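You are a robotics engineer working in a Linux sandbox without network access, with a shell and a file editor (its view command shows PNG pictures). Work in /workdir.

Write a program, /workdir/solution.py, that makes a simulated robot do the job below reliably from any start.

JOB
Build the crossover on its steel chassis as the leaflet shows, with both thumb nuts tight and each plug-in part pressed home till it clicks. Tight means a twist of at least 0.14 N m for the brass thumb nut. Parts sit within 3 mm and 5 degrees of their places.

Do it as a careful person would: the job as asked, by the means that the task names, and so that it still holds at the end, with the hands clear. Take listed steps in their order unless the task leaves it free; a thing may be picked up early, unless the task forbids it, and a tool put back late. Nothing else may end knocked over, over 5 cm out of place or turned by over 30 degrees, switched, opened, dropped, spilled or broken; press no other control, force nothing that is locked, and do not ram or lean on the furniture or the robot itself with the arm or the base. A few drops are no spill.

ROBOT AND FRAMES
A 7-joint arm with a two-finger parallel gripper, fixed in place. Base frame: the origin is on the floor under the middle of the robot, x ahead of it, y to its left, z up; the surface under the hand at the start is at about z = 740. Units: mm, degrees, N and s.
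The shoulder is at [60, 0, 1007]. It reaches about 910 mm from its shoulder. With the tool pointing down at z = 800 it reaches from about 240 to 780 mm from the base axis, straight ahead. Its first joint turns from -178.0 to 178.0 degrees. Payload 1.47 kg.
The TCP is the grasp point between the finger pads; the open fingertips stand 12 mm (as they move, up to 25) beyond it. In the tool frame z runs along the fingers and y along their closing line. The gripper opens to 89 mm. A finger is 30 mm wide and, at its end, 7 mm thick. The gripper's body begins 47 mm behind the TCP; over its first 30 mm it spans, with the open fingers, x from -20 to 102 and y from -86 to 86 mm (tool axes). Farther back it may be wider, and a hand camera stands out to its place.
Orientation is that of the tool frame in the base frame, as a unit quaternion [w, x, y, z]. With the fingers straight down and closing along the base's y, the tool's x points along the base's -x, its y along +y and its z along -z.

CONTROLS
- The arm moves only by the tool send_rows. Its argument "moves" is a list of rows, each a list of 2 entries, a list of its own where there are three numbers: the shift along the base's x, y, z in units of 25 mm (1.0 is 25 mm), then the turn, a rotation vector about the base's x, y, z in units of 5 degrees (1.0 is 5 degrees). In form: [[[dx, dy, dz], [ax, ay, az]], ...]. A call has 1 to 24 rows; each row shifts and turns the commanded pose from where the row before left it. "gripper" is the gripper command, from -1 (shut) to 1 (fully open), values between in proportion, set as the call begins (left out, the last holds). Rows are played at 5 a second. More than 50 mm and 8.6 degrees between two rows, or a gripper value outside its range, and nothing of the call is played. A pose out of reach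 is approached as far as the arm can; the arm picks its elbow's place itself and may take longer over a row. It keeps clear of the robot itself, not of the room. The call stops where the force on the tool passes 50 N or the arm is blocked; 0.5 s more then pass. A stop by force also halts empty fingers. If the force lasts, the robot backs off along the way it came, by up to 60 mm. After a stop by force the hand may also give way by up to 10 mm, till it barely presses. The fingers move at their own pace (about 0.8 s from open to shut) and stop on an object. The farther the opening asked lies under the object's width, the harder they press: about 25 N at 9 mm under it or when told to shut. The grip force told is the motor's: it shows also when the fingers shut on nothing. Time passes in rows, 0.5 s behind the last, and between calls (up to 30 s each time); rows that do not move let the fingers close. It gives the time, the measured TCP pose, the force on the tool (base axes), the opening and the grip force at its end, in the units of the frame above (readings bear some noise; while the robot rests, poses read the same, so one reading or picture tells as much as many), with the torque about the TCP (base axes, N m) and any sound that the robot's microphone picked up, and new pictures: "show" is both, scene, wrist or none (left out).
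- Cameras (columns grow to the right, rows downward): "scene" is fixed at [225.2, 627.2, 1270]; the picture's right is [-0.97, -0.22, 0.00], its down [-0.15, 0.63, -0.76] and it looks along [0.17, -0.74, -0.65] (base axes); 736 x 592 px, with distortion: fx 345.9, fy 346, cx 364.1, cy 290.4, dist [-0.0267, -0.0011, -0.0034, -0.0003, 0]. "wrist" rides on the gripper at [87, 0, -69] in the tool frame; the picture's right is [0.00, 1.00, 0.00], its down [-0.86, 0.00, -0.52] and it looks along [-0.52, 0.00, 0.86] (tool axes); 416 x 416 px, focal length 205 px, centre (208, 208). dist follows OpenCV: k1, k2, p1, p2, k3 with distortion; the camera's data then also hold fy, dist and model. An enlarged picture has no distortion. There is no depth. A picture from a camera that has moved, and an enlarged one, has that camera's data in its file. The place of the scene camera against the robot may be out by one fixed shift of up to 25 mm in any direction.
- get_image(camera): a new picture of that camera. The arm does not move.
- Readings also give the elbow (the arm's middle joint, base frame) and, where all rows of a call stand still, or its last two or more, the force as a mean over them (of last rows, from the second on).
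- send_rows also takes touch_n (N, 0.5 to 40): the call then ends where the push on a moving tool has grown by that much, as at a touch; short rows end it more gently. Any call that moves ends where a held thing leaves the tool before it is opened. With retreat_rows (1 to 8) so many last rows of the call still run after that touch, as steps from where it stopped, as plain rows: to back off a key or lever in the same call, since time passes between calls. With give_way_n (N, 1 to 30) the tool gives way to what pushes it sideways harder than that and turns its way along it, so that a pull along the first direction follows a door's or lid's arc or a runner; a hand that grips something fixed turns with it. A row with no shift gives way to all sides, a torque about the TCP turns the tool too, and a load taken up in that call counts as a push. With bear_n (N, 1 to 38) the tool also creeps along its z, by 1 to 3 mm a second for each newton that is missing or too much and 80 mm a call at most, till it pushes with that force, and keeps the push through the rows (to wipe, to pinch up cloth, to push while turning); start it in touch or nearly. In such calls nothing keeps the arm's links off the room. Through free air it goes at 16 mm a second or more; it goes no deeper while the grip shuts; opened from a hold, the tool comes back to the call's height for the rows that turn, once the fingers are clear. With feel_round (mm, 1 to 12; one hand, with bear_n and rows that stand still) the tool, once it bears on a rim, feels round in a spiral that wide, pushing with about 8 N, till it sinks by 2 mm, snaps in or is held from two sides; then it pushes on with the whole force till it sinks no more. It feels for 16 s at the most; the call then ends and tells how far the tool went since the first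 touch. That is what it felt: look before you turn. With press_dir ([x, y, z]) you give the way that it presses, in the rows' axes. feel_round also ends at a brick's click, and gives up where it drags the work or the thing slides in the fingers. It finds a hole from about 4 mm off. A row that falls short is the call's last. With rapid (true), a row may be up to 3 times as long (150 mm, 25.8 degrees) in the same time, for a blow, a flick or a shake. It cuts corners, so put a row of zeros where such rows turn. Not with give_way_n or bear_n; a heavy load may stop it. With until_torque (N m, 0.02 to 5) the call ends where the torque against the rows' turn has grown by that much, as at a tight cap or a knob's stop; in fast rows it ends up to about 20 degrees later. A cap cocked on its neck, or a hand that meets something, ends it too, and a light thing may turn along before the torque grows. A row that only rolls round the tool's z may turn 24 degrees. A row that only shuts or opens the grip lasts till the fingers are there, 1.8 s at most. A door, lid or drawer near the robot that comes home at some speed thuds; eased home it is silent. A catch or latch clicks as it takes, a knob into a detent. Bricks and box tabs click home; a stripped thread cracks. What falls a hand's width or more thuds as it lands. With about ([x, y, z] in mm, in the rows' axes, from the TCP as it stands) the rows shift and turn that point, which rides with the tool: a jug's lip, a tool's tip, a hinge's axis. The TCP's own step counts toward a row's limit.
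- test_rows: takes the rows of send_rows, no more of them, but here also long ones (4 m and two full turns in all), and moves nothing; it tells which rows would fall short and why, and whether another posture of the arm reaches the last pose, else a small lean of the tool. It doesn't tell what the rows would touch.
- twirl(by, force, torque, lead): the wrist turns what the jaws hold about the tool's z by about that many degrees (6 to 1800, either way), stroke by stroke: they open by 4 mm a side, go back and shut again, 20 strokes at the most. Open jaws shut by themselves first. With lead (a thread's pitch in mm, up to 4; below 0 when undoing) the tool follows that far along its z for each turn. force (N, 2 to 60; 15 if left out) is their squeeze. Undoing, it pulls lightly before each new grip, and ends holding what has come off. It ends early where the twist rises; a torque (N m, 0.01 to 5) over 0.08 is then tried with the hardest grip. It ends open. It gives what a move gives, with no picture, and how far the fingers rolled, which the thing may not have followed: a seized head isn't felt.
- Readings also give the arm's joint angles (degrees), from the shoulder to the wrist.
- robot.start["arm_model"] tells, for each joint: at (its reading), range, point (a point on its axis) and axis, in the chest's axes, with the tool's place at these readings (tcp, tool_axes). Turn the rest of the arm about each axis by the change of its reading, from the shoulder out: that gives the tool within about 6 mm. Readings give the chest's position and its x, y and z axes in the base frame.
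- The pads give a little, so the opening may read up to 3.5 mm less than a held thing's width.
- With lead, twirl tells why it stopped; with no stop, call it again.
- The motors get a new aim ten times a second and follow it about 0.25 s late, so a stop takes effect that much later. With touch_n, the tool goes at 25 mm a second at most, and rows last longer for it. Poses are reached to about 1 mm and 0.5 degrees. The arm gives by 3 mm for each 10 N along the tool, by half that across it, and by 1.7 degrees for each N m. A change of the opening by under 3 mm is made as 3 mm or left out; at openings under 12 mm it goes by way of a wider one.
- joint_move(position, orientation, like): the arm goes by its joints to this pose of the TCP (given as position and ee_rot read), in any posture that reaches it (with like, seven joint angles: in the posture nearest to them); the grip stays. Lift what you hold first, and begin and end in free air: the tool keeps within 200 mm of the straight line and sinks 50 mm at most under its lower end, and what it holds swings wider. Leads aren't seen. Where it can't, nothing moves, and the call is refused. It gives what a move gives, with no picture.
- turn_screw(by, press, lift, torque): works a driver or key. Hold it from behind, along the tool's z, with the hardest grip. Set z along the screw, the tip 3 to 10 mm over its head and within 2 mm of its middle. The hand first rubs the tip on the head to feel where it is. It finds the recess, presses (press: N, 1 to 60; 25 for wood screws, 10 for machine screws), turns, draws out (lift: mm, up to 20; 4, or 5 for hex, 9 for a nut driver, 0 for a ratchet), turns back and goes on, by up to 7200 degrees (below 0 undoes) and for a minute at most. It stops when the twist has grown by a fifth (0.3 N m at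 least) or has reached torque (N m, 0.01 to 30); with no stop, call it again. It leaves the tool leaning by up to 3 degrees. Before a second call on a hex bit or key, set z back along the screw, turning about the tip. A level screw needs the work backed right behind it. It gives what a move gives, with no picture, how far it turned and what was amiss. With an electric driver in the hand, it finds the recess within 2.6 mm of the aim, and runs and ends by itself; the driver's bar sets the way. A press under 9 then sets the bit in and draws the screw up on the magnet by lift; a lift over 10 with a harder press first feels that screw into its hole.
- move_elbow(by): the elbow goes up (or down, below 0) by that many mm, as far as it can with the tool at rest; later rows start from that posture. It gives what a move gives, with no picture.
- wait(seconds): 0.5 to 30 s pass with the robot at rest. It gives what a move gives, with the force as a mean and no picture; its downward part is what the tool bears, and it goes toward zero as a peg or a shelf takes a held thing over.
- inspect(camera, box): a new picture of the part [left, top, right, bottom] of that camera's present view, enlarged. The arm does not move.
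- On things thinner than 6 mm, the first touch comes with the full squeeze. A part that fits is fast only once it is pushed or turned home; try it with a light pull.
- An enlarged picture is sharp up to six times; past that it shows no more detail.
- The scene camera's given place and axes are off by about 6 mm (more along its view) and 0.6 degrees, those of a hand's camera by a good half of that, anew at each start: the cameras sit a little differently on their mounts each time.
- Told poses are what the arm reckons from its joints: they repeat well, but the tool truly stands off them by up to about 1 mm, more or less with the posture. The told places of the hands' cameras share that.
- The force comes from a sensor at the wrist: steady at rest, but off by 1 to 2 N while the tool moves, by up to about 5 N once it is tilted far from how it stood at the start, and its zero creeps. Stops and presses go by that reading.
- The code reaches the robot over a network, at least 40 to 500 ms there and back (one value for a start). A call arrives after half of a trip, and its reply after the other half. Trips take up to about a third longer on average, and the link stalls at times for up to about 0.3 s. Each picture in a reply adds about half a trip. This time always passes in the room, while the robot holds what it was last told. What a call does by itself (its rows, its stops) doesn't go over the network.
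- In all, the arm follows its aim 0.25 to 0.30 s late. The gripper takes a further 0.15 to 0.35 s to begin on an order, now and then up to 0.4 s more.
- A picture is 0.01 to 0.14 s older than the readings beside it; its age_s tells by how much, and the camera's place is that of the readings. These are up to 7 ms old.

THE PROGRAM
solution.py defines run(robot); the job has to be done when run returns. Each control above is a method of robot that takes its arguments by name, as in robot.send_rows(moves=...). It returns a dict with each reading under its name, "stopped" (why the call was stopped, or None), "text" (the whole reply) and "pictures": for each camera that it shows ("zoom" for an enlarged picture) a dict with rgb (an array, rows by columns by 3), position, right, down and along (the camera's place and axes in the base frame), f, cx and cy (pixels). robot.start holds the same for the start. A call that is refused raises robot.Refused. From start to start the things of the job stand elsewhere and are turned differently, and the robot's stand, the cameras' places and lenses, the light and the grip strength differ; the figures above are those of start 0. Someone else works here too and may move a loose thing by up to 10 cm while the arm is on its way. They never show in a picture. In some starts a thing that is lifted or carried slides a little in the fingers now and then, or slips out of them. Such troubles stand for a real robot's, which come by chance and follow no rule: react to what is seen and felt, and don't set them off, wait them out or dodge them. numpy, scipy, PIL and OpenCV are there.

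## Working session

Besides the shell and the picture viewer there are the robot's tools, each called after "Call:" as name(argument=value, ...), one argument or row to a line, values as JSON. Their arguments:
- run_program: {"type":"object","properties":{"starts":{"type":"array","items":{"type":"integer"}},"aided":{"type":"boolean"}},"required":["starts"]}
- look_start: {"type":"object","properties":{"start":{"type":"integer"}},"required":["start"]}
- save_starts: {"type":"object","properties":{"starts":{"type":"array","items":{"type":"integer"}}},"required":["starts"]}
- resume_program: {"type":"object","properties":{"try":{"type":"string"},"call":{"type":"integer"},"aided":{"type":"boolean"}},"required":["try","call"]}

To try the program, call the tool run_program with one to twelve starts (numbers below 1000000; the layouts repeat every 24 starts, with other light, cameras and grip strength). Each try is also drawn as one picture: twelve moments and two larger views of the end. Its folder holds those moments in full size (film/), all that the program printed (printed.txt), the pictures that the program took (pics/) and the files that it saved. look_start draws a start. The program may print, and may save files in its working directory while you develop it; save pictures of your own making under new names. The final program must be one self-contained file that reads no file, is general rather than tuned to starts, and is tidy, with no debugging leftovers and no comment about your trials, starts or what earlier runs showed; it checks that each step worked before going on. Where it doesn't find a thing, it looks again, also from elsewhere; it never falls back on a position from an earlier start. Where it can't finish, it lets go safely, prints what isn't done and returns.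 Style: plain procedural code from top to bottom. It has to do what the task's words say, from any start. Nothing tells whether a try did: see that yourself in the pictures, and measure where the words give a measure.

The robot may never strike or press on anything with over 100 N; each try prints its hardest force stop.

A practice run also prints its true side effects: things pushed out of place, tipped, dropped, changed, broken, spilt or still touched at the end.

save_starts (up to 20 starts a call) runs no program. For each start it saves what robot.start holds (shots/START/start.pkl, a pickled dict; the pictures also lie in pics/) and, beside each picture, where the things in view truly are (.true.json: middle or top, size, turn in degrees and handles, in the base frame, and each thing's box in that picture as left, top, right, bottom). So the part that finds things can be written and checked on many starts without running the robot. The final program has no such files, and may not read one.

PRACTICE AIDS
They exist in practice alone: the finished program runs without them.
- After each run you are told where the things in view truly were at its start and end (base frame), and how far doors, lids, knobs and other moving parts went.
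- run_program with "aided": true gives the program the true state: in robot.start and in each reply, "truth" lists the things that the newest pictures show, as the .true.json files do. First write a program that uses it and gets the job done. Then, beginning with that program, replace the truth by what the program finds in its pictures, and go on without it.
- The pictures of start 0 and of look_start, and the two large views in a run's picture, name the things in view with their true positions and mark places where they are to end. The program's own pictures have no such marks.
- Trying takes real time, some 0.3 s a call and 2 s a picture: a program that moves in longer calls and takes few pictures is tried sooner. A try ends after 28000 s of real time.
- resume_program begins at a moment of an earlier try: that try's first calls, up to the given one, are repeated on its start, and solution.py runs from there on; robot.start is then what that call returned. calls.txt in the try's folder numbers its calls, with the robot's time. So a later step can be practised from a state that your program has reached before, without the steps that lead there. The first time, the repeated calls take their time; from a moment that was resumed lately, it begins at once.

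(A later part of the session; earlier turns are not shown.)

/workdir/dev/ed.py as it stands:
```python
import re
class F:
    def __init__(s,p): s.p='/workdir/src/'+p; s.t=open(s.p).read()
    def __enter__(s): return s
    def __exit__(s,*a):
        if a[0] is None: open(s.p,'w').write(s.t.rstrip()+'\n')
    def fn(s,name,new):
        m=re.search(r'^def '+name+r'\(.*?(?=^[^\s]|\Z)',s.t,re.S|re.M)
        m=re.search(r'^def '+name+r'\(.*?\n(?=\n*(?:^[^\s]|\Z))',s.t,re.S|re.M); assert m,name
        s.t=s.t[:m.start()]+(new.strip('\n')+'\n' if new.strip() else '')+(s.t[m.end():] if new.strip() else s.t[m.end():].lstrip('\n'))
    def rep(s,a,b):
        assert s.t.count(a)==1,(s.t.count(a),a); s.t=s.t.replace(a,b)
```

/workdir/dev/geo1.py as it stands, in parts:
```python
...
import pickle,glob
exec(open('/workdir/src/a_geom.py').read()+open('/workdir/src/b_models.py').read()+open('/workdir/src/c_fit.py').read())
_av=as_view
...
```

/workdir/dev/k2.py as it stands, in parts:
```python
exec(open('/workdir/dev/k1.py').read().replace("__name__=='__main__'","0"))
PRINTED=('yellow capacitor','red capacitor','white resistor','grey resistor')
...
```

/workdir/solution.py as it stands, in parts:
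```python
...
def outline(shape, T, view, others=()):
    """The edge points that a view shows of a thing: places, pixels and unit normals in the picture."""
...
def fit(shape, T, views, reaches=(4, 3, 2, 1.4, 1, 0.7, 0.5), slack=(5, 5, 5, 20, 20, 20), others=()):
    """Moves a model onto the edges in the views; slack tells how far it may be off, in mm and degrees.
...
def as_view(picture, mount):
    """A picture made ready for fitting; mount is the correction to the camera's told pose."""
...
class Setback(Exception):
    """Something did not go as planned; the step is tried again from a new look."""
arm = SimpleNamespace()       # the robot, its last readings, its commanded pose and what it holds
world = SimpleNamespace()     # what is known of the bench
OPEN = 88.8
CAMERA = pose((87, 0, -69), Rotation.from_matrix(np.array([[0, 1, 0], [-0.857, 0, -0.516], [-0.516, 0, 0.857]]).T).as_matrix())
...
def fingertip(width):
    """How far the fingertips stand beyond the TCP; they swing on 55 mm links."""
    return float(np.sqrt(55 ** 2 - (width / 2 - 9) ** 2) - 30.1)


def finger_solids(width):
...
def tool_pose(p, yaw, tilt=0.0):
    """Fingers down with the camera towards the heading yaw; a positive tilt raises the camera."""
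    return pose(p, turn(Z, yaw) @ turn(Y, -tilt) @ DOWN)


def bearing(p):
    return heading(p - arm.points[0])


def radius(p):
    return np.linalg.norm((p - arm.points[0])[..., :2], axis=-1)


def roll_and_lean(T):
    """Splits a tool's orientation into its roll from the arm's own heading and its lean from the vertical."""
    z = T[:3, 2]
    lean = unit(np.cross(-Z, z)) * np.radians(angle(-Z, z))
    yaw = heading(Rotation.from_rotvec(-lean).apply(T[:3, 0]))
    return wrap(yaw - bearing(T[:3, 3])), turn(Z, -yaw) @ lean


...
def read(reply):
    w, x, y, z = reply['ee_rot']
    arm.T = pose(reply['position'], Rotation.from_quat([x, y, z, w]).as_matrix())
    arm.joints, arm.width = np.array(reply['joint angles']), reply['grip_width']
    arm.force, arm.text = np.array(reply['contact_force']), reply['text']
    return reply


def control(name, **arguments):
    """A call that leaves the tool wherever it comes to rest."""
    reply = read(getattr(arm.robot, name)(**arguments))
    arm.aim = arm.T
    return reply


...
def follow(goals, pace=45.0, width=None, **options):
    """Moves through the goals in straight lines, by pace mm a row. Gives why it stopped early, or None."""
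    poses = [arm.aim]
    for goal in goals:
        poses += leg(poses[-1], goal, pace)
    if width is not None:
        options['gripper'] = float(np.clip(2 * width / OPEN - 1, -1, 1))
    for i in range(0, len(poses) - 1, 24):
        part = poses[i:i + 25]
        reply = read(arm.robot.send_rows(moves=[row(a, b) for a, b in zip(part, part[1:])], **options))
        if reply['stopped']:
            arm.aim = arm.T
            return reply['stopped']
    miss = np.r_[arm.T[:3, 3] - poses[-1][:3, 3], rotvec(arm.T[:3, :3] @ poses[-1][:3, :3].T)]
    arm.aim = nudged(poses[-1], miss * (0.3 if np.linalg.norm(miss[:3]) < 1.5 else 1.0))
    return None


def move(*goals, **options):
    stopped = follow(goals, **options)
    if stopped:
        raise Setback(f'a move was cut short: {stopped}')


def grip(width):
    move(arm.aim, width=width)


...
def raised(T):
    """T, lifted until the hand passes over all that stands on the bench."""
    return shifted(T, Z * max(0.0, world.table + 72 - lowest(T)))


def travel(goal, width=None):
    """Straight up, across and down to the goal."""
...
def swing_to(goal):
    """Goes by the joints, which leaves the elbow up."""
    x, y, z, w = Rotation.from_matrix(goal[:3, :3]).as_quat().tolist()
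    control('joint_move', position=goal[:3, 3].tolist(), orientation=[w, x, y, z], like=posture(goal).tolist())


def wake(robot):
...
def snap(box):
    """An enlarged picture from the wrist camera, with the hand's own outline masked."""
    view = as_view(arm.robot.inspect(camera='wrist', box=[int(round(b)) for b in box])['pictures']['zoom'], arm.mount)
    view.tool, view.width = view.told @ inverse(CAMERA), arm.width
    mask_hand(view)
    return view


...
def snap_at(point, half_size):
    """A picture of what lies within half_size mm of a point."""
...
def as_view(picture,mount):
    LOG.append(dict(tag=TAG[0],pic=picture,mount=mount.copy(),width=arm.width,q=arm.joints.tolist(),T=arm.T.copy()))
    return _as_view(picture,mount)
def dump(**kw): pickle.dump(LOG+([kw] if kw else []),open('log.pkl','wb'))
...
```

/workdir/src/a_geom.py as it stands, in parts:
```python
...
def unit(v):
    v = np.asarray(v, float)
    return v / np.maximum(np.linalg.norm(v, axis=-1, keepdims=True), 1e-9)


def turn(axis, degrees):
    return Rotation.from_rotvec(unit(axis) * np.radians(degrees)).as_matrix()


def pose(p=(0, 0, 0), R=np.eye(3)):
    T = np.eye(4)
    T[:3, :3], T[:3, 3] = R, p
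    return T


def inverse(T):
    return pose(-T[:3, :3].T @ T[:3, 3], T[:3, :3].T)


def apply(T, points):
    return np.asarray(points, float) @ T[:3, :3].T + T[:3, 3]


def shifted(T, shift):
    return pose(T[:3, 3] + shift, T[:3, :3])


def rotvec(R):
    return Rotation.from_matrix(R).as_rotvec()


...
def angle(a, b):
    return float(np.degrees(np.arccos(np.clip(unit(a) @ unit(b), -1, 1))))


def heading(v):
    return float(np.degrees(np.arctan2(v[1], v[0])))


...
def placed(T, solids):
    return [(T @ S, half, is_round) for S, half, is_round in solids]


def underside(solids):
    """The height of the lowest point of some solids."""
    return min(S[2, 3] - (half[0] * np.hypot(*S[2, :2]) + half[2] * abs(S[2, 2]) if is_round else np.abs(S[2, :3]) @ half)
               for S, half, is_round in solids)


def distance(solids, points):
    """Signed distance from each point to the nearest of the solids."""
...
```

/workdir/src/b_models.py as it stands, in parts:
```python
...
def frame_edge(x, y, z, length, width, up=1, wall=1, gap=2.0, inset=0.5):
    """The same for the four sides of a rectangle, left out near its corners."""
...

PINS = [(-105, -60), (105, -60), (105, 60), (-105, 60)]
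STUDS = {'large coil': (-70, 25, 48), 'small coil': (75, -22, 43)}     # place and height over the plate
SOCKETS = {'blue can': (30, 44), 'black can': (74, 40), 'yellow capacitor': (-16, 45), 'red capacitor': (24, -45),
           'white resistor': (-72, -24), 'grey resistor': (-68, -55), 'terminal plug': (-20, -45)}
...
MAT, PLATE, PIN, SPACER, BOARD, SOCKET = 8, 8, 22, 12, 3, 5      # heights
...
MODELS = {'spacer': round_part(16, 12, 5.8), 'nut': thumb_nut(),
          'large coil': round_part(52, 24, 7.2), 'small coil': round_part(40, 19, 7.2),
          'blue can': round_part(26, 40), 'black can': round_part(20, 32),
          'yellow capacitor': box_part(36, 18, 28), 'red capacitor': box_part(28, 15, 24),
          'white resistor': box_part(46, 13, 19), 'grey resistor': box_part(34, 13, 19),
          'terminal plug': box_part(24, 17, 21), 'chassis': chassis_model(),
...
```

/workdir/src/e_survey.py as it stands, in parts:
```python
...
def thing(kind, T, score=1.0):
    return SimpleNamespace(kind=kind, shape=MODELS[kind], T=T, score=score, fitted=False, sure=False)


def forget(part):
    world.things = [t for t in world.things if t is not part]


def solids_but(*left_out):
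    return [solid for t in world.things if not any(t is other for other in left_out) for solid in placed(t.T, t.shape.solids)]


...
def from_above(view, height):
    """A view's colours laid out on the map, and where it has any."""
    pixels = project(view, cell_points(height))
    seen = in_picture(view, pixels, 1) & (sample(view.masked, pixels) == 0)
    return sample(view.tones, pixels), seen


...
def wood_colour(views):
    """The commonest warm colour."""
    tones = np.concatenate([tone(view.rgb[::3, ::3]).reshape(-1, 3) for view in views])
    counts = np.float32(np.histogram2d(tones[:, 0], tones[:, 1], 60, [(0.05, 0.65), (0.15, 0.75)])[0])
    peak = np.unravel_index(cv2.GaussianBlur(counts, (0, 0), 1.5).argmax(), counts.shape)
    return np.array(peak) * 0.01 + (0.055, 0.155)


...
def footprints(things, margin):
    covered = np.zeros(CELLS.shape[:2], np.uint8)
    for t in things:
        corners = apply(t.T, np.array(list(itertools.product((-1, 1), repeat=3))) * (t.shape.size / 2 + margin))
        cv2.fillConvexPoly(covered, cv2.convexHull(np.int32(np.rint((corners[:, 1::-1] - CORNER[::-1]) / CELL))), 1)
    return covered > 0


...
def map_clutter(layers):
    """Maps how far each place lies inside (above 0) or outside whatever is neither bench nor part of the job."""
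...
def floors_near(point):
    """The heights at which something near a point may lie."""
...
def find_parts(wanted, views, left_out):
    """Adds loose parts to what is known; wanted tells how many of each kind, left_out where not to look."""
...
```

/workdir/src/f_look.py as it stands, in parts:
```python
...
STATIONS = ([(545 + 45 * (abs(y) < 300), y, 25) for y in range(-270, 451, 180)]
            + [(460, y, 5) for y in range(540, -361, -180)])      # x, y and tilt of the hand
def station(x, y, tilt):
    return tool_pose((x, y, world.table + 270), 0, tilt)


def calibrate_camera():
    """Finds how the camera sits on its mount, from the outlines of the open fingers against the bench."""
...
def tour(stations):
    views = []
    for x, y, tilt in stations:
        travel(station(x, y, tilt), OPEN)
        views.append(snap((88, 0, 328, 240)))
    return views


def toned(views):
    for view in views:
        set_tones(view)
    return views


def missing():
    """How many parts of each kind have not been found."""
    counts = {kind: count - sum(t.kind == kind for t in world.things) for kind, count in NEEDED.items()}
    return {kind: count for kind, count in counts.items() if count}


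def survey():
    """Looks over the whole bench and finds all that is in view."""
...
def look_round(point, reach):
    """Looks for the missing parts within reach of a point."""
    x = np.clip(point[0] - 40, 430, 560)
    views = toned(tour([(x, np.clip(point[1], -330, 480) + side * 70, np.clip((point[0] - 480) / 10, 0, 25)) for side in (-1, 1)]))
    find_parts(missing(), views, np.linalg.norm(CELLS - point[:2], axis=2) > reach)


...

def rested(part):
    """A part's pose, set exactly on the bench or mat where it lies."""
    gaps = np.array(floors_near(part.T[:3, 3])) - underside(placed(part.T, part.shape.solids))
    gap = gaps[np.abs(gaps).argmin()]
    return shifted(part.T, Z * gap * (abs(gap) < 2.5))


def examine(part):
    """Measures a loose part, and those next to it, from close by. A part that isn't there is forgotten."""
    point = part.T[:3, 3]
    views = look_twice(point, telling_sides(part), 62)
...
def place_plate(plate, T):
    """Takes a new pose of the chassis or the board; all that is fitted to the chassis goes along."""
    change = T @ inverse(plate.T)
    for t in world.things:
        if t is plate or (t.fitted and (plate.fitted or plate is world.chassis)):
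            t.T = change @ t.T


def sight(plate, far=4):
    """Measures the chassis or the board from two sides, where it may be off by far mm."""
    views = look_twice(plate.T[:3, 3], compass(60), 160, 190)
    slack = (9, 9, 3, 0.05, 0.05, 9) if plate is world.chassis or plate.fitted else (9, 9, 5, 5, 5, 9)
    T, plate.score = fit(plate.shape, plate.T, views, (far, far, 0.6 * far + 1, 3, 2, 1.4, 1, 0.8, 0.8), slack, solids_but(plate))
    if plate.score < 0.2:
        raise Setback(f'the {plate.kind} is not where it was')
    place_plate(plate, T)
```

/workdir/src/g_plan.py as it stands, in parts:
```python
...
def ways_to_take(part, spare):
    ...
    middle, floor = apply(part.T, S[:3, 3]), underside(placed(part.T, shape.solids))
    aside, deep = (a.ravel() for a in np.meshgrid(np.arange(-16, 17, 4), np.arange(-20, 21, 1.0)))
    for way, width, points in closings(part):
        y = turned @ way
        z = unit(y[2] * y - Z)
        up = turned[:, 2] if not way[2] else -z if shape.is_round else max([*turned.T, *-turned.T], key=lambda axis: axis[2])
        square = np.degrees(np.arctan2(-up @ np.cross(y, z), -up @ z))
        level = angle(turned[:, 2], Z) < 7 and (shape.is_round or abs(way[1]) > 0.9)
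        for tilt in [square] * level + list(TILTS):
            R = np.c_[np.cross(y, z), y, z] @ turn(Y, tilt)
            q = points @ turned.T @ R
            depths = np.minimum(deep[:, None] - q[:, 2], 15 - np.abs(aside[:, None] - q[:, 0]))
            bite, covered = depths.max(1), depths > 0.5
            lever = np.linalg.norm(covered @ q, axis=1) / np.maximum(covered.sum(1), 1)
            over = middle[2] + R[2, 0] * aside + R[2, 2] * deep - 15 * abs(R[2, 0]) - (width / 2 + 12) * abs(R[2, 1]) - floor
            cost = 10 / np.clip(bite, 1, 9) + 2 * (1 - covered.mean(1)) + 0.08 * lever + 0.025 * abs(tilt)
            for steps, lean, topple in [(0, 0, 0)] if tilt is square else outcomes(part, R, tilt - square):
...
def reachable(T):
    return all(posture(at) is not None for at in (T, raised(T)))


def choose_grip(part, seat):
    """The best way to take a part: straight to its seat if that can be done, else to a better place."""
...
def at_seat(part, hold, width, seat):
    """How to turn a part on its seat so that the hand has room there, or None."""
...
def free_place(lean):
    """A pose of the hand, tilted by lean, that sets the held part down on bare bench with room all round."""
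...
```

```bash
cd /workdir && export OMP_NUM_THREADS=1 OPENBLAS_NUM_THREADS=1 && cat > /tmp/e.py <<'EOF'
import sys; sys.path.insert(0,'/workdir/dev')
from ed import F
with F('f_look.py') as f:
    f.fn('rested','''
def rested(part):
    """A part's pose, set exactly on the bench or mat where it lies flat or nearly so."""
    up = part.T[2, :3]
    face = squarest(part.shape, up)
    T = part.T @ pose(R=swing(face, up)) if angle(face, up) < 4 else part.T
    gaps = np.array(floors_near(T[:3, 3])) - underside(placed(T, part.shape.solids))
    gap = gaps[np.abs(gaps).argmin()]
    return shifted(T, Z * gap * (abs(gap) < 2.5))
''')
with F('a_geom.py') as f:
    f.rep("def heading(",'''def swing(a, b):
    """The least turn that takes the direction a to b."""
    return turn(np.cross(a, b), angle(a, b))


def heading(''')
with F('b_models.py') as f:
    f.rep("PINS = [",'''def squarest(shape, way):
    """The normal of a thing's faces that is nearest to a direction in its own frame."""
    if shape.is_round and abs(way[2]) < 0.7:
        return unit(way * (1, 1, 0))
    return max(Z, -Z, *([] if shape.is_round else [X, -X, Y, -Y]), key=lambda normal: normal @ way)


PINS = [''')
EOF
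python3 /tmp/e.py
cat > src/h_act.py <<'EOF'

# ---------------------------------------------------------------- handling

def still(rows):
    return [[[0, 0, 0], [0, 0, 0]]] * rows


def settle(goal):
    """Goes to a nearby pose as exactly as the motors allow."""
    move(goal, goal, pace=12)
    for _ in range(3):
        if np.linalg.norm((arm.T - goal)[:2, 3]) > 0.35:
            move(goal)


def squared(part, hold):
    """A part's pose in the hand once the pads have centred it and laid its sides against them."""
    S = part.shape.solids[part.shape.grip][0]
    middle = apply(hold, S[:3, 3]) * (1, 0, 1)
    return pose(middle, swing(hold[:3, :3] @ squarest(part.shape, hold[1, :3]), Y) @ hold[:3, :3]) @ inverse(S)


def pick(part, plan):
    travel(plan.T @ APPROACH, plan.opening)
    view = snap_at(part.T[:3, 3], 20 + 0.45 * part.shape.size.max())
    T, support = fit(part.shape, part.T, [view], (3, 2, 1.5, 1, 0.7, 0.7), (3, 3, 0.05, 0.05, 0.05, 3), solids_but(part))
    note('hover', part.kind, support, (T - part.T)[:3, 3], shown=[(view, part.shape, T)])
    world.failed_grips.append(plan.T)
    if support < 0.25:
        raise Setback(f'the {part.kind} is no longer there')
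    goal, part.T = T @ inverse(part.T) @ plan.T, T
    stopped = follow([goal @ pose(-40 * Z), goal], pace=4, touch_n=4)
    if np.linalg.norm((arm.T - goal)[:3, 3]) > 2.5:
        move(arm.aim @ APPROACH)
        raise Setback(f'the fingers met something at the {part.kind}: {stopped}')
    at = arm.T
    grip(0)
    if not -4 < arm.width - plan.width < 2:
        grip(plan.opening + 4)
        raise Setback(f'the fingers did not close on the {part.kind} as they should')
    arm.held, arm.hold, arm.gripped = part, squared(part, inverse(at) @ part.T), arm.width
    world.failed_grips.pop()
    move(shifted(arm.aim, 15 * Z), pace=8)


def let_go(gap):
    part = arm.held
    part.T = arm.T @ arm.hold
    arm.held = None
    grip(min(arm.gripped + gap, OPEN))
    move(shifted(arm.aim, 24 * Z), pace=12)
    return part


def put_down(lean):
    """Sets the held part on the bare bench, where it settles on the face that is nearest to down."""
    goal = free_place(lean)
    travel(shifted(goal, 14 * Z))
    follow([shifted(goal, 0.3 * Z)], pace=2.5, touch_n=3)
    part = let_go(14)
    face = squarest(part.shape, part.T[2, :3])
    part.T = part.T @ pose(R=swing(face, part.T[2, :3]))
    part.T = shifted(part.T, Z * (world.table - underside(placed(part.T, part.shape.solids))))
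    part.sure = face[2] > 0.9 and part.kind in SOCKETS


def measure_hold(view):
    """Finds how the held part sits between the pads now; it may have slid."""
    part, own = arm.held, SimpleNamespace(**{**vars(view), 'T': CAMERA @ arm.mount})
    guesses = [shifted(arm.hold, shift) for shift in [(0, 0, 0), (0, 0, 3), (0, 0, 6), (0, 0, -3), (3, 0, 0), (-3, 0, 0)]]
    fits = [fit(part.shape, guess, [own], (2, 1.5, 1, 0.7, 0.5, 0.5), (2, 0.2, 1, 0.1, 2, 0.1), finger_solids(arm.width)) for guess in guesses]
    hold, support = max(fits, key=lambda f: f[1] - 0.02 * np.linalg.norm((f[0] - arm.hold)[:3, 3]))
    note('hold', part.kind, support, (hold - arm.hold)[:3, 3], np.degrees(rotvec(hold[:3, :3] @ arm.hold[:3, :3].T)), shown=[(own, part.shape, hold)])
    if support > 0.3:
        arm.hold = hold


def line_up(seat):
    """Brings the held part just over its seat by what the camera shows of both. Gives the hand's pose when it is home."""
    part, plate = arm.held, seat.plate
    spin = at_seat(part, arm.hold, arm.width, seat)
    if spin is None:
        raise Setback(f'there is no room at the seat of the {part.kind}')
    home = pose(seat.place, turn(Z, spin))
    travel(shifted(plate.T @ home @ inverse(arm.hold), Z * (seat.entry + 14)))
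    views = [snap((48, 0, 368, 320)), snap_at((arm.T @ arm.hold)[:3, 3] - 12 * Z, 42)]
    measure_hold(views[part.kind != 'board'])
    part.T = arm.T @ arm.hold
    if part.kind != 'board':
        T, support = fit(plate.shape, plate.T, views, (4, 3, 2, 1.4, 1, 0.7, 0.7), (3, 3, 1, 0.1, 0.1, 1), solids_but(plate))
        note('plate', plate.kind, support, apply(T, seat.place) - apply(plate.T, seat.place), T[2, 3], shown=[(v, plate.shape, T) for v in views])
        if support < 0.2:
            raise Setback(f'the {plate.kind} is not where it was')
        place_plate(plate, T)
    goal = plate.T @ home @ inverse(arm.hold)
    settle(shifted(goal, Z * (seat.entry + 3)))
    return goal


def height_over(goal):
    return (arm.T - goal)[2, 3]


def ease_off(rest):
    """Takes the push off the held part, so that the hand does not spring down when it opens."""
    arm.aim = arm.T
    move(shifted(arm.T, Z * 0.3 * max(arm.force[2] - rest, 0)))


def slip_on(seat):
    """Lowers a spacer, a coil or the board over its pin or studs."""
    goal = line_up(seat)
    rest = arm.force[2]
    for attempt in range(3):
        follow([shifted(arm.aim, -Z * (height_over(goal) + 1))], pace=2.5, touch_n=3)
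        note('down', height_over(goal), (arm.T - goal)[:2, 3], arm.force)
        if height_over(goal) < 3:
            ease_off(rest)
            return let_go(8)
        control('send_rows', moves=still(2), bear_n=8, feel_round=3)
        note('felt', height_over(goal), (arm.T - goal)[:2, 3], arm.force)
        ease_off(rest)
    raise Setback(f'the {arm.held.kind} does not go on')


def plug_in(seat):
    goal = line_up(seat)
    rest = arm.force[2]
    follow([goal], pace=1.5, touch_n=3)
    note('down', height_over(goal), (arm.T - goal)[:2, 3], arm.force)
    for options in (dict(bear_n=10), dict(bear_n=28, feel_round=3), dict(bear_n=36)):
        control('send_rows', moves=still(6), **options)
        note('press', options, height_over(goal), (arm.T - goal)[:2, 3], arm.force)
        if 'click' in arm.text:
            break
    ease_off(rest)
    return let_go(8)


def screw_on(seat):
    goal = line_up(seat)
    follow([goal], pace=1.5, touch_n=3)
    note('down', height_over(goal), (arm.T - goal)[:2, 3], arm.force)
    part = arm.held
    for _ in range(5):
        control('twirl', by=1080, lead=1.0, torque=0.2)
        note('twirl', height_over(goal), (arm.T - goal)[:2, 3], arm.force)
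        if 'twist' in arm.text and height_over(goal) < 2:
            break
    part.T, arm.held = goal @ arm.hold, None
    move(shifted(arm.aim, 30 * Z), pace=12)
    return part


def shortfall(T):
    """How far the chassis at T stands too far off for the hand to work on it from straight above."""
    return max(radius(apply(T, [(x, y, 0) for x, y in PINS])).max() - 700, 0)


def drag_chassis():
    """Draws the chassis nearer by a stud's collar; the other stud follows a little."""
    chassis, choices = world.chassis, []
    studs = apply(chassis.T, [(x, y, 0) for x, y, _ in STUDS.values()])
    rim, others = frame_edge(0, 0, -4, 250, 160, gap=5)[:, 0], solids_but(chassis)
    for (near, far), by, length in itertools.product((studs, studs[::-1]), range(-60, 61, 15), (25, 45)):
        pull = turn(Z, bearing(chassis.T[:3, 3]) + by) @ -X * length
        trailing = unit(far + 0.2 * pull - near - pull)
        T = pose(near + pull, swing(far - near, trailing)) @ pose(-near) @ chassis.T
        crowding = max(12 - distance(others, apply(T, rim)).min(), 0)
        grips = (tool_pose(near + Z * (fingertip(18) + 4), heading(-pull), tilt) for tilt in (0, 10, 20, 30))
        at = next((G for G in grips if reachable(G)), None)
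        if at is not None:
            choices.append((shortfall(T) + 0.3 * radius(T[:3, 3]) + 1.5 * crowding, at, pull, T))
    _, at, pull, T = min(choices, key=lambda choice: choice[0])
    travel(shifted(at, 40 * Z), 34)
    move(at, pace=5, touch_n=5)
    grip(0)
    move(shifted(arm.aim, pull), pace=6)
    grip(34)
    place_plate(chassis, T)
    sight(chassis, 14)
    note('drag', pull, (chassis.T - T)[:3, 3], heading(chassis.T[:3, 0]) - heading(T[:3, 0]), chassis.score)
EOF
cat > src/i_job.py <<'EOF'

# ---------------------------------------------------------------- the job

def seats():
    """The steps of the leaflet. A seat has its place on a plate, the height at which its part first
    meets it, and the height that the fingertips must leave free at the part's foot."""
    def seat(kind, plate, place, entry, spare, fix):
        return SimpleNamespace(kind=kind, plate=plate, place=np.array(place, float), entry=entry, spare=spare, fix=fix, part=None)

    deck, steps = SPACER + BOARD, []
    steps += [seat('spacer', world.chassis, (x, y, SPACER / 2), PIN, 2, slip_on) for x, y in PINS]
    steps.append(seat('board', world.chassis, (0, 0, deck), STUDS['large coil'][2] - SPACER, 8, slip_on))
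    for kind, (x, y, top) in STUDS.items():
        steps.append(seat(kind, world.chassis, (x, y, deck + MODELS[kind].size[2] / 2), top - deck, 6, slip_on))
    for kind, (x, y, top) in STUDS.items():
        foot = deck + MODELS[kind].size[2]
        steps.append(seat('nut', world.chassis, (x, y, foot + MODELS['nut'].size[2] / 2), top - foot, 3.5, screw_on))
    steps += [seat(kind, world.board, (x, y, MODELS[kind].size[2] / 2), SOCKET, SOCKET + 3.5, plug_in) for kind, (x, y) in SOCKETS.items()]
    return steps


def loose(kind):
    return [t for t in world.things if t.kind == kind and not t.fitted]


def park_board():
    """Lays the board aside, to get at what lies under it."""
    sight(world.board, 5)
    was = world.board.T[:3, 3]
    plan = choose_grip(world.board, None)
    pick(world.board, plan)
    put_down(plan.lean)
    look_round(was, 170)


def mount(seat):
    """Fetches a part, sets it upright on the bench if it has to be, and fixes it on its seat."""
    if not loose(seat.kind):
        find_parts(missing(), toned(tour(STATIONS)), footprints([world.board], -4))
    if not loose(seat.kind):
        raise Setback(f'no {seat.kind} is to be seen')
    part = max(loose(seat.kind), key=lambda t: t.score)
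    for _ in range(5):
        if part is world.board:
            sight(world.chassis)
            sight(part, 6)
        else:
            examine(part)
        plan = choose_grip(part, seat)
        note('plan', part.kind, part.score, part.T[:3, 3], part.T[:3, 2], plan.cost, plan.direct, plan.lean, roll_and_lean(plan.T)[0], angle(plan.T[:3, 2], -Z))
        pick(part, plan)
        if plan.direct:
            seat.part = seat.fix(seat)
            part.fitted = True
            return
        put_down(plan.lean)
    raise Setback(f'the {part.kind} cannot be set upright')


def recover():
    """Frees the hand after a setback."""
    part = arm.held
    if part and arm.width < arm.gripped - 3:
        arm.held = None
        forget(part)
        look_round(arm.T[:3, 3], 250)
    elif part:
        put_down(0)


def run(robot):
    wake(robot)
    world.failed_grips = []
    swing_to(station(*STATIONS[2]))
    note('calib', calibrate_camera(), arm.mount[:3, 3])
    survey()
    note('found', [(t.kind, t.score) for t in world.things], missing())
    sight(world.chassis, 5)
    note('chassis', world.chassis.score, world.chassis.T[:3, 3])
    for _ in range(10):
        if shortfall(world.chassis.T):
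            drag_chassis()
    if 'spacer' in missing():
        park_board()
    for seat in seats():
        for attempt in range(3):
            try:
                mount(seat)
                break
            except Setback as setback:
                note('SETBACK', setback)
                recover()
    move(raised(shifted(arm.aim, 100 * Z)), width=OPEN)
EOF
cat > dev/log.py <<'EOF'

# ---- dev logging
import pickle, time, traceback
TRACE=open('trace.txt','w'); NOW=[0.0,0,0]; VIEWS=[]
def fmt(a):
    if isinstance(a,np.ndarray): return '['+' '.join(fmt(x) for x in a)+']'
    if isinstance(a,(float,np.floating)): return ('%.2f' if abs(a)<3 else '%.1f')%a
    if isinstance(a,(list,tuple)): return '('+' '.join(fmt(x) for x in a)+')'
    return str(a)
def note(*a,shown=()):
    names=[]
    for view,shape,T in shown:
        im=cv2.resize(np.uint8(view.rgb),None,fx=1.5,fy=1.5,interpolation=cv2.INTER_CUBIC)
        for p in outline(shape,T,view)[1]: cv2.circle(im,tuple(int(round(x)) for x in ((p+0.5)*1.5-0.5)*16),14,(255,0,255),-1,cv2.LINE_AA,4)
        NOW[2]+=1; names.append(NOW[2]); cv2.imwrite(f'n{NOW[2]}.jpg',im[...,::-1],[1,80])
    TRACE.write(f'* {NOW[1]} '+' '.join(fmt(x) for x in a)+(f' pic{names}' if names else '')+'\n'); TRACE.flush()
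STD=('time','position','ee_rot','contact_force','wrist_torque','grip_width','grasp_force','joint angles','elbow','chest')
class Spy:
    def __init__(s,r): s.r=r; s.start=r.start; s.Refused=r.Refused; s.truth={}
    def __getattr__(s,name):
        def call(**k):
            r=getattr(s.r,name)(**k); NOW[1]+=1
            if name=='inspect':
                VIEWS.append(dict(n=NOW[1],pic={**r['pictures']['zoom'],'rgb':cv2.imencode('.jpg',r['pictures']['zoom']['rgb'],[1,95])[1]},T=arm.T,width=arm.width,held=arm.held and arm.held.kind,hold=arm.hold,truth=r.get('truth'),things=[(t.kind,t.T,t.fitted) for t in world.things]))
                return r
            extra=[l for l in r['text'].split('\n') if not l.startswith(STD)]
            o={a:(len(b) if a=='moves' else round(b,2) if isinstance(b,float) else b) for a,b in k.items() if a not in('position','orientation','like')}
            TRACE.write(f"{NOW[1]} {r['time']} {name} {o} p{r['position']} f{r['contact_force']} m{r['wrist_torque']} w{r['grip_width']} {extra or ''}\n"); TRACE.flush()
            return r
        return call
_run=run
def run(robot):
    try: _run(Spy(robot))
    except Exception: note('CRASH',traceback.format_exc()); print(traceback.format_exc()[-400:])
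    note('cpu',time.process_time())
    pickle.dump(dict(views=VIEWS,mount=arm.mount,offset=arm.offset,wood=getattr(world,'wood',None),clutter=np.float16(world.clutter)),open('log.pkl','wb'))
EOF
cat src/[a-z]*.py dev/log.py > solution.py
cat > dev/p1.py <<'EOF'
# offline planner test on the dataset
import os; os.chdir('/tmp')
exec(open('/workdir/solution.py').read())
import sys; np.set_printoptions(suppress=True,linewidth=200)
R=pickle.load(open('/workdir/dev/close.pkl','rb'))
def load(d): return pickle.load(open(d+'/log.pkl','rb'))
M=pickle.load(open('/workdir/dev/mounts.pkl','rb'))
def setup(s):
    wake(SimpleNamespace(start=pickle.load(open(f'/workdir/shots/{s}/start.pkl','rb')))); world.failed_grips=[]
    V=[as_view(e['pic'],np.zeros(3),M[s]) for e in load(f'/workdir/runs/010_start{s}') if e.get('tag')=='survey']
    world.wood=wood_colour(V); toned(V)
    world.things=[thing(t.kind,t.T) for t in pickle.load(open(f'/tmp/plates{s}.pkl','rb'))]; world.board,world.chassis=world.things[:2]
    map_clutter([from_above(v,750) for v in V])
    for r in R:
        if r[0]==s and r[4]>0.15:
            t=thing(r[1],r[3]); t.T=rested(t)
            if t.T[2,2]<-0.5 and t.kind!='nut': t.T=t.T@pose(R=turn(X,180))
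            world.things.append(t)
def job(s):
    setup(s); out=[]; arm.aim=arm.T=tool_pose((500,0,900),0)
    fake=thing('board',pose((560,100,763))); fc=thing('chassis',pose((560,100,748)))
    for part in [t for t in world.things if t.kind in NEEDED or t.kind=='board']:
        seat=[x for x in seats() if x.kind==part.kind][0]; seat.plate=thing('x' and 'board',pose((420,100,900 if 0 else 800))); t0=time.process_time()
        try:
            plan=choose_grip(part,seat); line=f'{part.kind[:7]} up{part.T[2,2]:.1f} r{radius(part.T[:3,3]):.0f}: c{plan.cost:.0f} t{angle(plan.T[:3,2],-Z):.0f}'+('D' if plan.direct else f' l{plan.lean:.0f}')
            if not plan.direct:
                arm.held,arm.hold,arm.width=part,inverse(plan.T)@part.T,plan.width
                T=free_place(plan.lean); line+=f' @{T[0,3]:.0f},{T[1,3]:.0f},{roll_and_lean(T)[0]:.0f}'
        except Setback as e: line=f'{part.kind} {e}'
        arm.held=None; out.append(line+f' {time.process_time()-t0:.1f}s')
    return f'{s}: '+' | '.join(out)
if __name__=='__main__':
    from multiprocessing import Pool
    print('\n'.join(Pool(2).map(job,[int(a) for a in sys.argv[1:]])))
EOF
python3 dev/p1.py 1 5 7 18
```

```text
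multiprocessing.pool.RemoteTraceback: 
"""
Traceback (most recent call last):
  File "/workdir/dev/p1.py", line 25, in job
    plan=choose_grip(part,seat); line=f'{part.kind[:7]} up{part.T[2,2]:.1f} r{radius(part.T[:3,3]):.0f}: c{plan.cost:.0f} t{angle(plan.T[:3,2],-Z):.0f}'+('D' if plan.direct else f' l{plan.lean:.0f}')
  File "<string>", line 1133, in choose_grip
  File "<string>", line 1102, in ways_to_take
TypeError: can't multiply sequence by non-int of type 'numpy.bool'
"""

The above exception was the direct cause of the following exception:

Traceback (most recent call last):
  File "/workdir/dev/p1.py", line 34, in <module>
    print('\n'.join(Pool(2).map(job,[int(a) for a in sys.argv[1:]])))
                    ~~~~~~~~~~~^^^^^^^^^^^^^^^^^^^^^^^^^^^^^^^^^^^^
TypeError: can't multiply sequence by non-int of type 'numpy.bool'
```

```bash
cd /workdir && export OMP_NUM_THREADS=1 OPENBLAS_NUM_THREADS=1 && sed -i 's/\[square\] \* level/[square] * bool(level)/' src/g_plan.py && cat > build.sh <<'EOF'
#!/bin/sh
cd /workdir; cat src/[a-z]*.py dev/log.py $1 > solution.py
EOF
chmod +x build.sh; ./build.sh; python3 dev/p1.py 1 5 7 18
```

```text
1: board up1.0 r647: c14 t8 l-1 @502,158,-20 0.9s | blue ca up-0.0 r749: c50 t18 l10 @486,182,-8 1.3s | nut up1.0 r674: c15 t0 l-18 @501,186,7 1.1s | grey re up-0.0 r700: c19 t9 l62 @497,169,54 0.3s | nut up1.0 r749: c15 t20 l20 @502,186,7 0.4s | black c up0.4 r543: c15 t0 l62 @498,170,54 0.4s | red cap up-0.0 r626: c17 t17 l62 @497,166,54 0.3s | yellow  up-0.0 r676: c18 t9 l62 @497,166,54 0.4s | white r up0.1 r521: c18 t14 l62 @497,169,54 0.3s | large c up1.0 r761: c15 t20 l20 @504,187,7 0.7s | small c up1.0 r660: c2 t0D 0.6s | spacer up1.0 r649: c10 t0D 3.6s | spacer up1.0 r716: c15 t10 l10 @505,188,7 0.4s
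5: board up1.0 r795: c16 t30 l30 @460,318,52 0.5s | nut up0.8 r637: c16 t10 l-33 @464,273,-4 0.5s | nut up1.0 r719: c14 t10 l10 @464,272,-4 0.4s | red cap up-0.0 r605: c20 t9 l62 @454,247,43 0.5s | black c up-0.0 r647: c18 t17 l62 @455,251,43 0.4s | grey re up-0.0 r548: c18 t9 l62 @455,253,42 0.2s | small c up1.0 r756: c15 t20 l35 @455,267,-4 0.4s | yellow  up0.1 r494: c16 t27 l58 @454,248,43 0.2s | white r up0.1 r482: c18 t12 l62 @455,253,42 0.2s | blue ca up-0.0 r619: c16 t17 l62 @456,254,42 0.2s | large c up1.0 r703: c2 t0D 0.7s | spacer up1.0 r614: c2 t0D 0.5s | spacer up1.0 r620: c2 t0D 0.6s | spacer up1.0 r666: c2 t0D 0.5s | spacer up1.0 r743: c15 t10 l10 @456,268,-4 0.4s
7: board up1.0 r759: c16 t20 l20 @474,150,70 0.4s | nut up1.0 r645: c2 t0D 0.4s | large c up1.0 r710: c14 t10 l10 @499,157,-5 0.8s | white r up-0.0 r507: c18 t9 l62 @508,130,44 0.2s | black c up-0.0 r581: c18 t17 l62 @506,127,44 0.4s | yellow  up0.0 r619: c17 t25 l62 @496,149,56 0.3s | termina up0.1 r483: c17 t23 l62 @505,124,44 0.3s | grey re up-0.0 r623: c26 t3 l2 @515,130,-1 0.2s | red cap up-0.1 r527: c18 t25 l62 @505,124,44 0.3s | blue ca up-0.0 r681: c17 t62 l-28 @531,148,-2 0.4s | nut up0.8 r733: c16 t30 l62 @511,135,43 0.4s | small c up1.0 r620: c14 t17 l0 @502,172,-6 0.5s | spacer up1.0 r590: c3 t0D 0.7s | spacer up1.0 r649: c2 t0D 0.5s | spacer up1.0 r789: c34 t45 l45 @508,142,-3 2.4s
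18: board up1.0 r655: c14 t6 l4 @459,46,-22 1.2s | nut up1.0 r630: c5 t4D 0.7s | nut up0.0 r724: c28 t30 l30 @458,74,-11 0.4s | termina up-0.0 r509: c17 t25 l62 @454,52,67 0.2s | black c up0.1 r562: c16 t17 l62 @455,57,67 0.3s | yellow  up1.0 r607: c3 t0D 0.2s | small c up1.0 r687: c2 t0D 0.6s | red cap up-0.0 r498: c17 t25 l62 @454,51,68 0.2s | grey re up-0.0 r470: c27 t0 l0 @448,4,-1 0.3s | white r up-0.0 r552: c18 t9 l62 @456,72,65 0.3s | large c up1.0 r701: c2 t0D 0.7s | blue ca up0.0 r634: c16 t17 l62 @455,57,67 0.2s | spacer the spacer cannot be gripped where it lies 20.2s | spacer up1.0 r764: c18 t17 l-17 @463,75,4 1.3s
```

Call:
run_program(
  starts=[2,5,7,13],
  aided=true,
)

```text
start 2: the program ran to its end; ended at 75 s after 40 calls; force stops 0; side effects: none; picture: runs/011_start2/film.png
truly, at the start (base frame, mm): crossover chassis middle [617.0, 18.0, 770.0], turned 87.0 degrees; nylon spacer middle [500.0, 254.0, 746.0], turned 76.0 degrees; nylon spacer middle [485.0, 391.0, 746.0], turned -169.0 degrees; nylon spacer middle [606.0, 170.0, 746.0], turned 76.0 degrees; circuit board middle [620.0, 294.0, 772.0], turned 164.0 degrees; large copper coil middle [754.0, -198.0, 760.0], turned -93.0 degrees; small copper coil middle [750.0, -278.0, 757.0], turned -93.0 degrees; brass thumb nut middle [785.0, -365.0, 754.0], turned 65.0 degrees; brass thumb nut middle [701.0, -355.0, 754.0], turned -93.0 degrees; can capacitor middle [682.0, -161.0, 761.0], turned 27.0 degrees; can capacitor middle [681.0, -249.0, 764.0], turned -93.0 degrees; film capacitor middle [644.0, -283.0, 757.0], turned -9.0 degrees; film capacitor middle [528.0, -349.0, 747.0], turned -70.0 degrees; ceramic resistor middle [620.0, -214.0, 754.0],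 turned -149.0 degrees; ceramic resistor middle [657.0, -352.0, 754.0], turned -163.0 degrees; terminal plug middle [542.0, -233.0, 748.0], turned 113.0 degrees
truly, at the end (base frame, mm): crossover chassis middle [617.0, 18.0, 770.0], turned 87.0 degrees; nylon spacer middle [500.0, 254.0, 746.0], turned 76.0 degrees; nylon spacer middle [485.0, 391.0, 746.0], turned -169.0 degrees; nylon spacer middle [606.0, 170.0, 746.0], turned 76.0 degrees; circuit board middle [620.0, 294.0, 772.0], turned 164.0 degrees; large copper coil middle [754.0, -198.0, 760.0], turned -93.0 degrees; small copper coil middle [750.0, -278.0, 757.0], turned -93.0 degrees; brass thumb nut middle [785.0, -365.0, 754.0], turned 65.0 degrees; brass thumb nut middle [701.0, -355.0, 754.0], turned -93.0 degrees; can capacitor middle [682.0, -161.0, 761.0], turned 27.0 degrees; can capacitor middle [681.0, -249.0, 764.0], turned -93.0 degrees; film capacitor middle [644.0, -283.0, 757.0], turned -9.0 degrees; film capacitor middle [528.0, -349.0, 747.0], turned -70.0 degrees; ceramic resistor middle [620.0, -214.0, 754.0], turned -149.0 degrees; ceramic resistor middle [657.0, -352.0, 754.0], turned -163.0 degrees; terminal plug middle [542.0, -233.0, 748.0], turned 113.0 degrees
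.py", line 1505, in run
    try: _run(Spy(robot))
         ~~~~^^^^^^^^^^^^
  File "solution.py", line 1463, in run
    park_board()
    ~~~~~~~~~~^^
  File "solution.py", line 1407, in park_board
    sight(world.board, 5)
    ~~~~~^^^^^^^^^^^^^^^^
  File "solution.py", line 1054, in sight
    raise Setback(f'the {plate.kind} is not where it was')
<run_path>.Setback: the board is not where it was

start 5: the program ran to its end; ended at 3276 s after 1681 calls; force stops 0; side effects: none; picture: runs/011_start5/film.png
truly, at the start (base frame, mm): crossover chassis middle [572.0, 132.0, 770.0], turned -154.0 degrees; nylon spacer middle [547.0, 454.0, 754.0], turned 26.0 degrees; nylon spacer middle [580.0, 529.0, 754.0], turned 121.0 degrees; nylon spacer middle [596.0, 298.0, 754.0], turned 53.0 degrees; nylon spacer middle [561.0, 366.0, 754.0], turned -105.0 degrees; circuit board middle [735.0, 418.0, 772.0], turned 1.0 degrees; large copper coil middle [761.0, -50.0, 760.0], turned 27.0 degrees; small copper coil middle [796.0, -169.0, 755.0], turned 30.0 degrees; brass thumb nut middle [724.0, -276.0, 754.0], turned 57.0 degrees; brass thumb nut middle [628.0, -288.0, 750.0], turned 173.0 degrees; can capacitor middle [677.0, -57.0, 761.0], turned -75.0 degrees; can capacitor middle [669.0, -217.0, 758.0], turned 45.0 degrees; film capacitor middle [527.0, -162.0, 753.0], turned 40.0 degrees; film capacitor middle [623.0, -221.0, 755.0], turned 1.0 degrees; ceramic resistor middle [529.0, -109.0, 751.0], turned -43.0 degrees; ceramic resistor middle [564.0, -213.0, 754.0], turned -144.0 degrees
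truly, at the end (base frame, mm): crossover chassis middle [572.0, 132.0, 770.0], turned -154.0 degrees; nylon spacer middle [450.0, 139.0, 757.0], turned -10.0 degrees; nylon spacer middle [692.0, 125.0, 757.0], turned -166.0 degrees; nylon spacer middle [639.0, 232.0, 757.0], turned -85.0 degrees; nylon spacer middle [504.0, 32.0, 757.0], turned -109.0 degrees; circuit board middle [735.0, 417.0, 772.0], turned 1.0 degrees; large copper coil middle [645.0, 142.0, 775.0], turned 36.0 degrees; small copper coil middle [495.0, 119.0, 773.0], turned 56.0 degrees; brass thumb nut middle [646.0, 141.0, 798.0], turned 100.0 degrees; brass thumb nut middle [495.0, 119.0, 793.0], turned 122.0 degrees; can capacitor middle [418.0, 326.0, 760.0], turned 72.0 degrees; can capacitor middle [431.0, -220.0, 756.0], turned 86.0 degrees; film capacitor middle [432.0, -94.0, 754.0], turned 75.0 degrees; film capacitor middle [474.0, -164.0, 752.0], turned -15.0 degrees; ceramic resistor middle [446.0, 242.0, 749.0], turned -165.0 degrees; terminal plug middle [390.0, 4.0, 751.0], turned 0.0 degrees

start 7: the program ran to its end; ended at 109 s after 56 calls; force stops 0; side effects: none; picture: runs/011_start7/film.png
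truly, at the start (base frame, mm): crossover chassis middle [719.0, 186.0, 770.0], turned -89.0 degrees; nylon spacer middle [578.0, 283.0, 746.0], turned 118.0 degrees; nylon spacer middle [598.0, 364.0, 754.0], turned -91.0 degrees; circuit board middle [630.0, 501.0, 772.0], turned 20.0 degrees; large copper coil middle [745.0, -186.0, 760.0], turned -11.0 degrees; small copper coil middle [679.0, 20.0, 755.0], turned -1.0 degrees; brass thumb nut middle [793.0, -2.0, 750.0], turned 93.0 degrees; brass thumb nut middle [663.0, -229.0, 754.0], turned -10.0 degrees; can capacitor middle [741.0, -8.0, 761.0], turned -60.0 degrees; can capacitor middle [625.0, -137.0, 758.0], turned 13.0 degrees; film capacitor middle [669.0, -115.0, 757.0], turned 26.0 degrees; film capacitor middle [585.0, -38.0, 755.0], turned -33.0 degrees; ceramic resistor middle [546.0, -146.0, 754.0], turned 71.0 degrees; ceramic resistor middle [681.0, -50.0, 754.0], turned 123.0 degrees; terminal plug middle [536.0, -86.0, 754.0], turned -43.0 degrees; component board middle [665.0, -110.0, 744.0], turned -90.0 degrees
truly, at the end (base frame, mm): crossover chassis middle [674.0, 153.0, 770.0], turned -86.0 degrees; nylon spacer middle [578.0, 283.0, 746.0], turned 118.0 degrees; circuit board middle [630.0, 501.0, 772.0], turned 20.0 degrees; large copper coil middle [745.0, -186.0, 760.0], turned -11.0 degrees; small copper coil middle [676.0, 7.0, 757.0], turned 23.0 degrees; brass thumb nut middle [793.0, -2.0, 750.0], turned 93.0 degrees; brass thumb nut middle [663.0, -229.0, 754.0], turned -10.0 degrees; can capacitor middle [741.0, -8.0, 761.0], turned -60.0 degrees; can capacitor middle [625.0, -137.0, 758.0], turned 13.0 degrees; film capacitor middle [669.0, -115.0, 757.0], turned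 26.0 degrees; film capacitor middle [585.0, -38.0, 755.0], turned -33.0 degrees; ceramic resistor middle [546.0, -146.0, 754.0], turned 71.0 degrees; ceramic resistor middle [681.0, -50.0, 754.0], turned 123.0 degrees; terminal plug middle [536.0, -86.0, 754.0], turned -43.0 degrees; component board middle [665.0, -110.0, 744.0], turned -90.0 degrees; crossover leaflet middle [933.0, 127.0, 873.0], turned -91.0 degrees
y", line 1505, in run
    try: _run(Spy(robot))
         ~~~~^^^^^^^^^^^^
  File "solution.py", line 1461, in run
    drag_chassis()
    ~~~~~~~~~~~~^^
  File "solution.py", line 1378, in drag_chassis
    sight(chassis, 14)
    ~~~~~^^^^^^^^^^^^^
  File "solution.py", line 1054, in sight
    raise Setback(f'the {plate.kind} is not where it was')
<run_path>.Setback: the chassis is not where it was

start 13: the program ran to its end; ended at 1051 s after 448 calls; force stops 0; side effects: none; picture: runs/011_start13/film.png
truly, at the start (base frame, mm): crossover chassis middle [588.0, 121.0, 770.0], turned 172.0 degrees; nylon spacer middle [508.0, 441.0, 746.0], turned -100.0 degrees; nylon spacer middle [434.0, 400.0, 746.0], turned -66.0 degrees; nylon spacer middle [550.0, 243.0, 746.0], turned 19.0 degrees; nylon spacer middle [524.0, 325.0, 746.0], turned 174.0 degrees; circuit board middle [669.0, 444.0, 772.0], turned -10.0 degrees; large copper coil middle [740.0, -85.0, 760.0], turned -90.0 degrees; small copper coil middle [775.0, -179.0, 757.0], turned 14.0 degrees; brass thumb nut middle [795.0, -126.0, 748.0], turned 21.0 degrees; brass thumb nut middle [463.0, -291.0, 746.0], turned -85.0 degrees; can capacitor middle [693.0, 5.0, 753.0], turned -124.0 degrees; can capacitor middle [690.0, -110.0, 758.0], turned -29.0 degrees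; film capacitor middle [527.0, -109.0, 749.0], turned -78.0 degrees; film capacitor middle [653.0, -235.0, 755.0], turned -108.0 degrees; ceramic resistor middle [665.0, -177.0, 754.0], turned 70.0 degrees; ceramic resistor middle [574.0, -137.0, 754.0], turned 158.0 degrees
truly, at the end (base frame, mm): crossover chassis middle [587.0, 120.0, 770.0], turned 172.0 degrees; nylon spacer middle [682.0, 46.0, 757.0], turned -1.0 degrees; nylon spacer middle [474.0, 75.0, 757.0], turned -164.0 degrees; circuit board middle [587.0, 120.0, 775.0], turned 172.0 degrees; large copper coil middle [652.0, 86.0, 779.0], turned -38.0 degrees; small copper coil middle [514.0, 152.0, 777.0], turned 6.0 degrees; brass thumb nut middle [515.0, 152.0, 793.0], turned 31.0 degrees; brass thumb nut middle [653.0, 86.0, 798.0], turned 174.0 degrees; can capacitor middle [552.0, 80.0, 787.0], turned -70.0 degrees; can capacitor middle [509.0, 90.0, 783.0], turned -137.0 degrees; film capacitor middle [527.0, -109.0, 749.0], turned -78.0 degrees; film capacitor middle [653.0, -235.0, 755.0], turned -108.0 degrees; ceramic resistor middle [665.0, -177.0, 754.0], turned 70.0 degrees; ceramic resistor middle [574.0, -137.0, 754.0], turned 158.0 degrees; terminal plug middle [530.0, -226.0, 752.0], turned -13.0 degrees; component board middle [665.0, -160.0, 744.0], turned -90.0 degrees
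```

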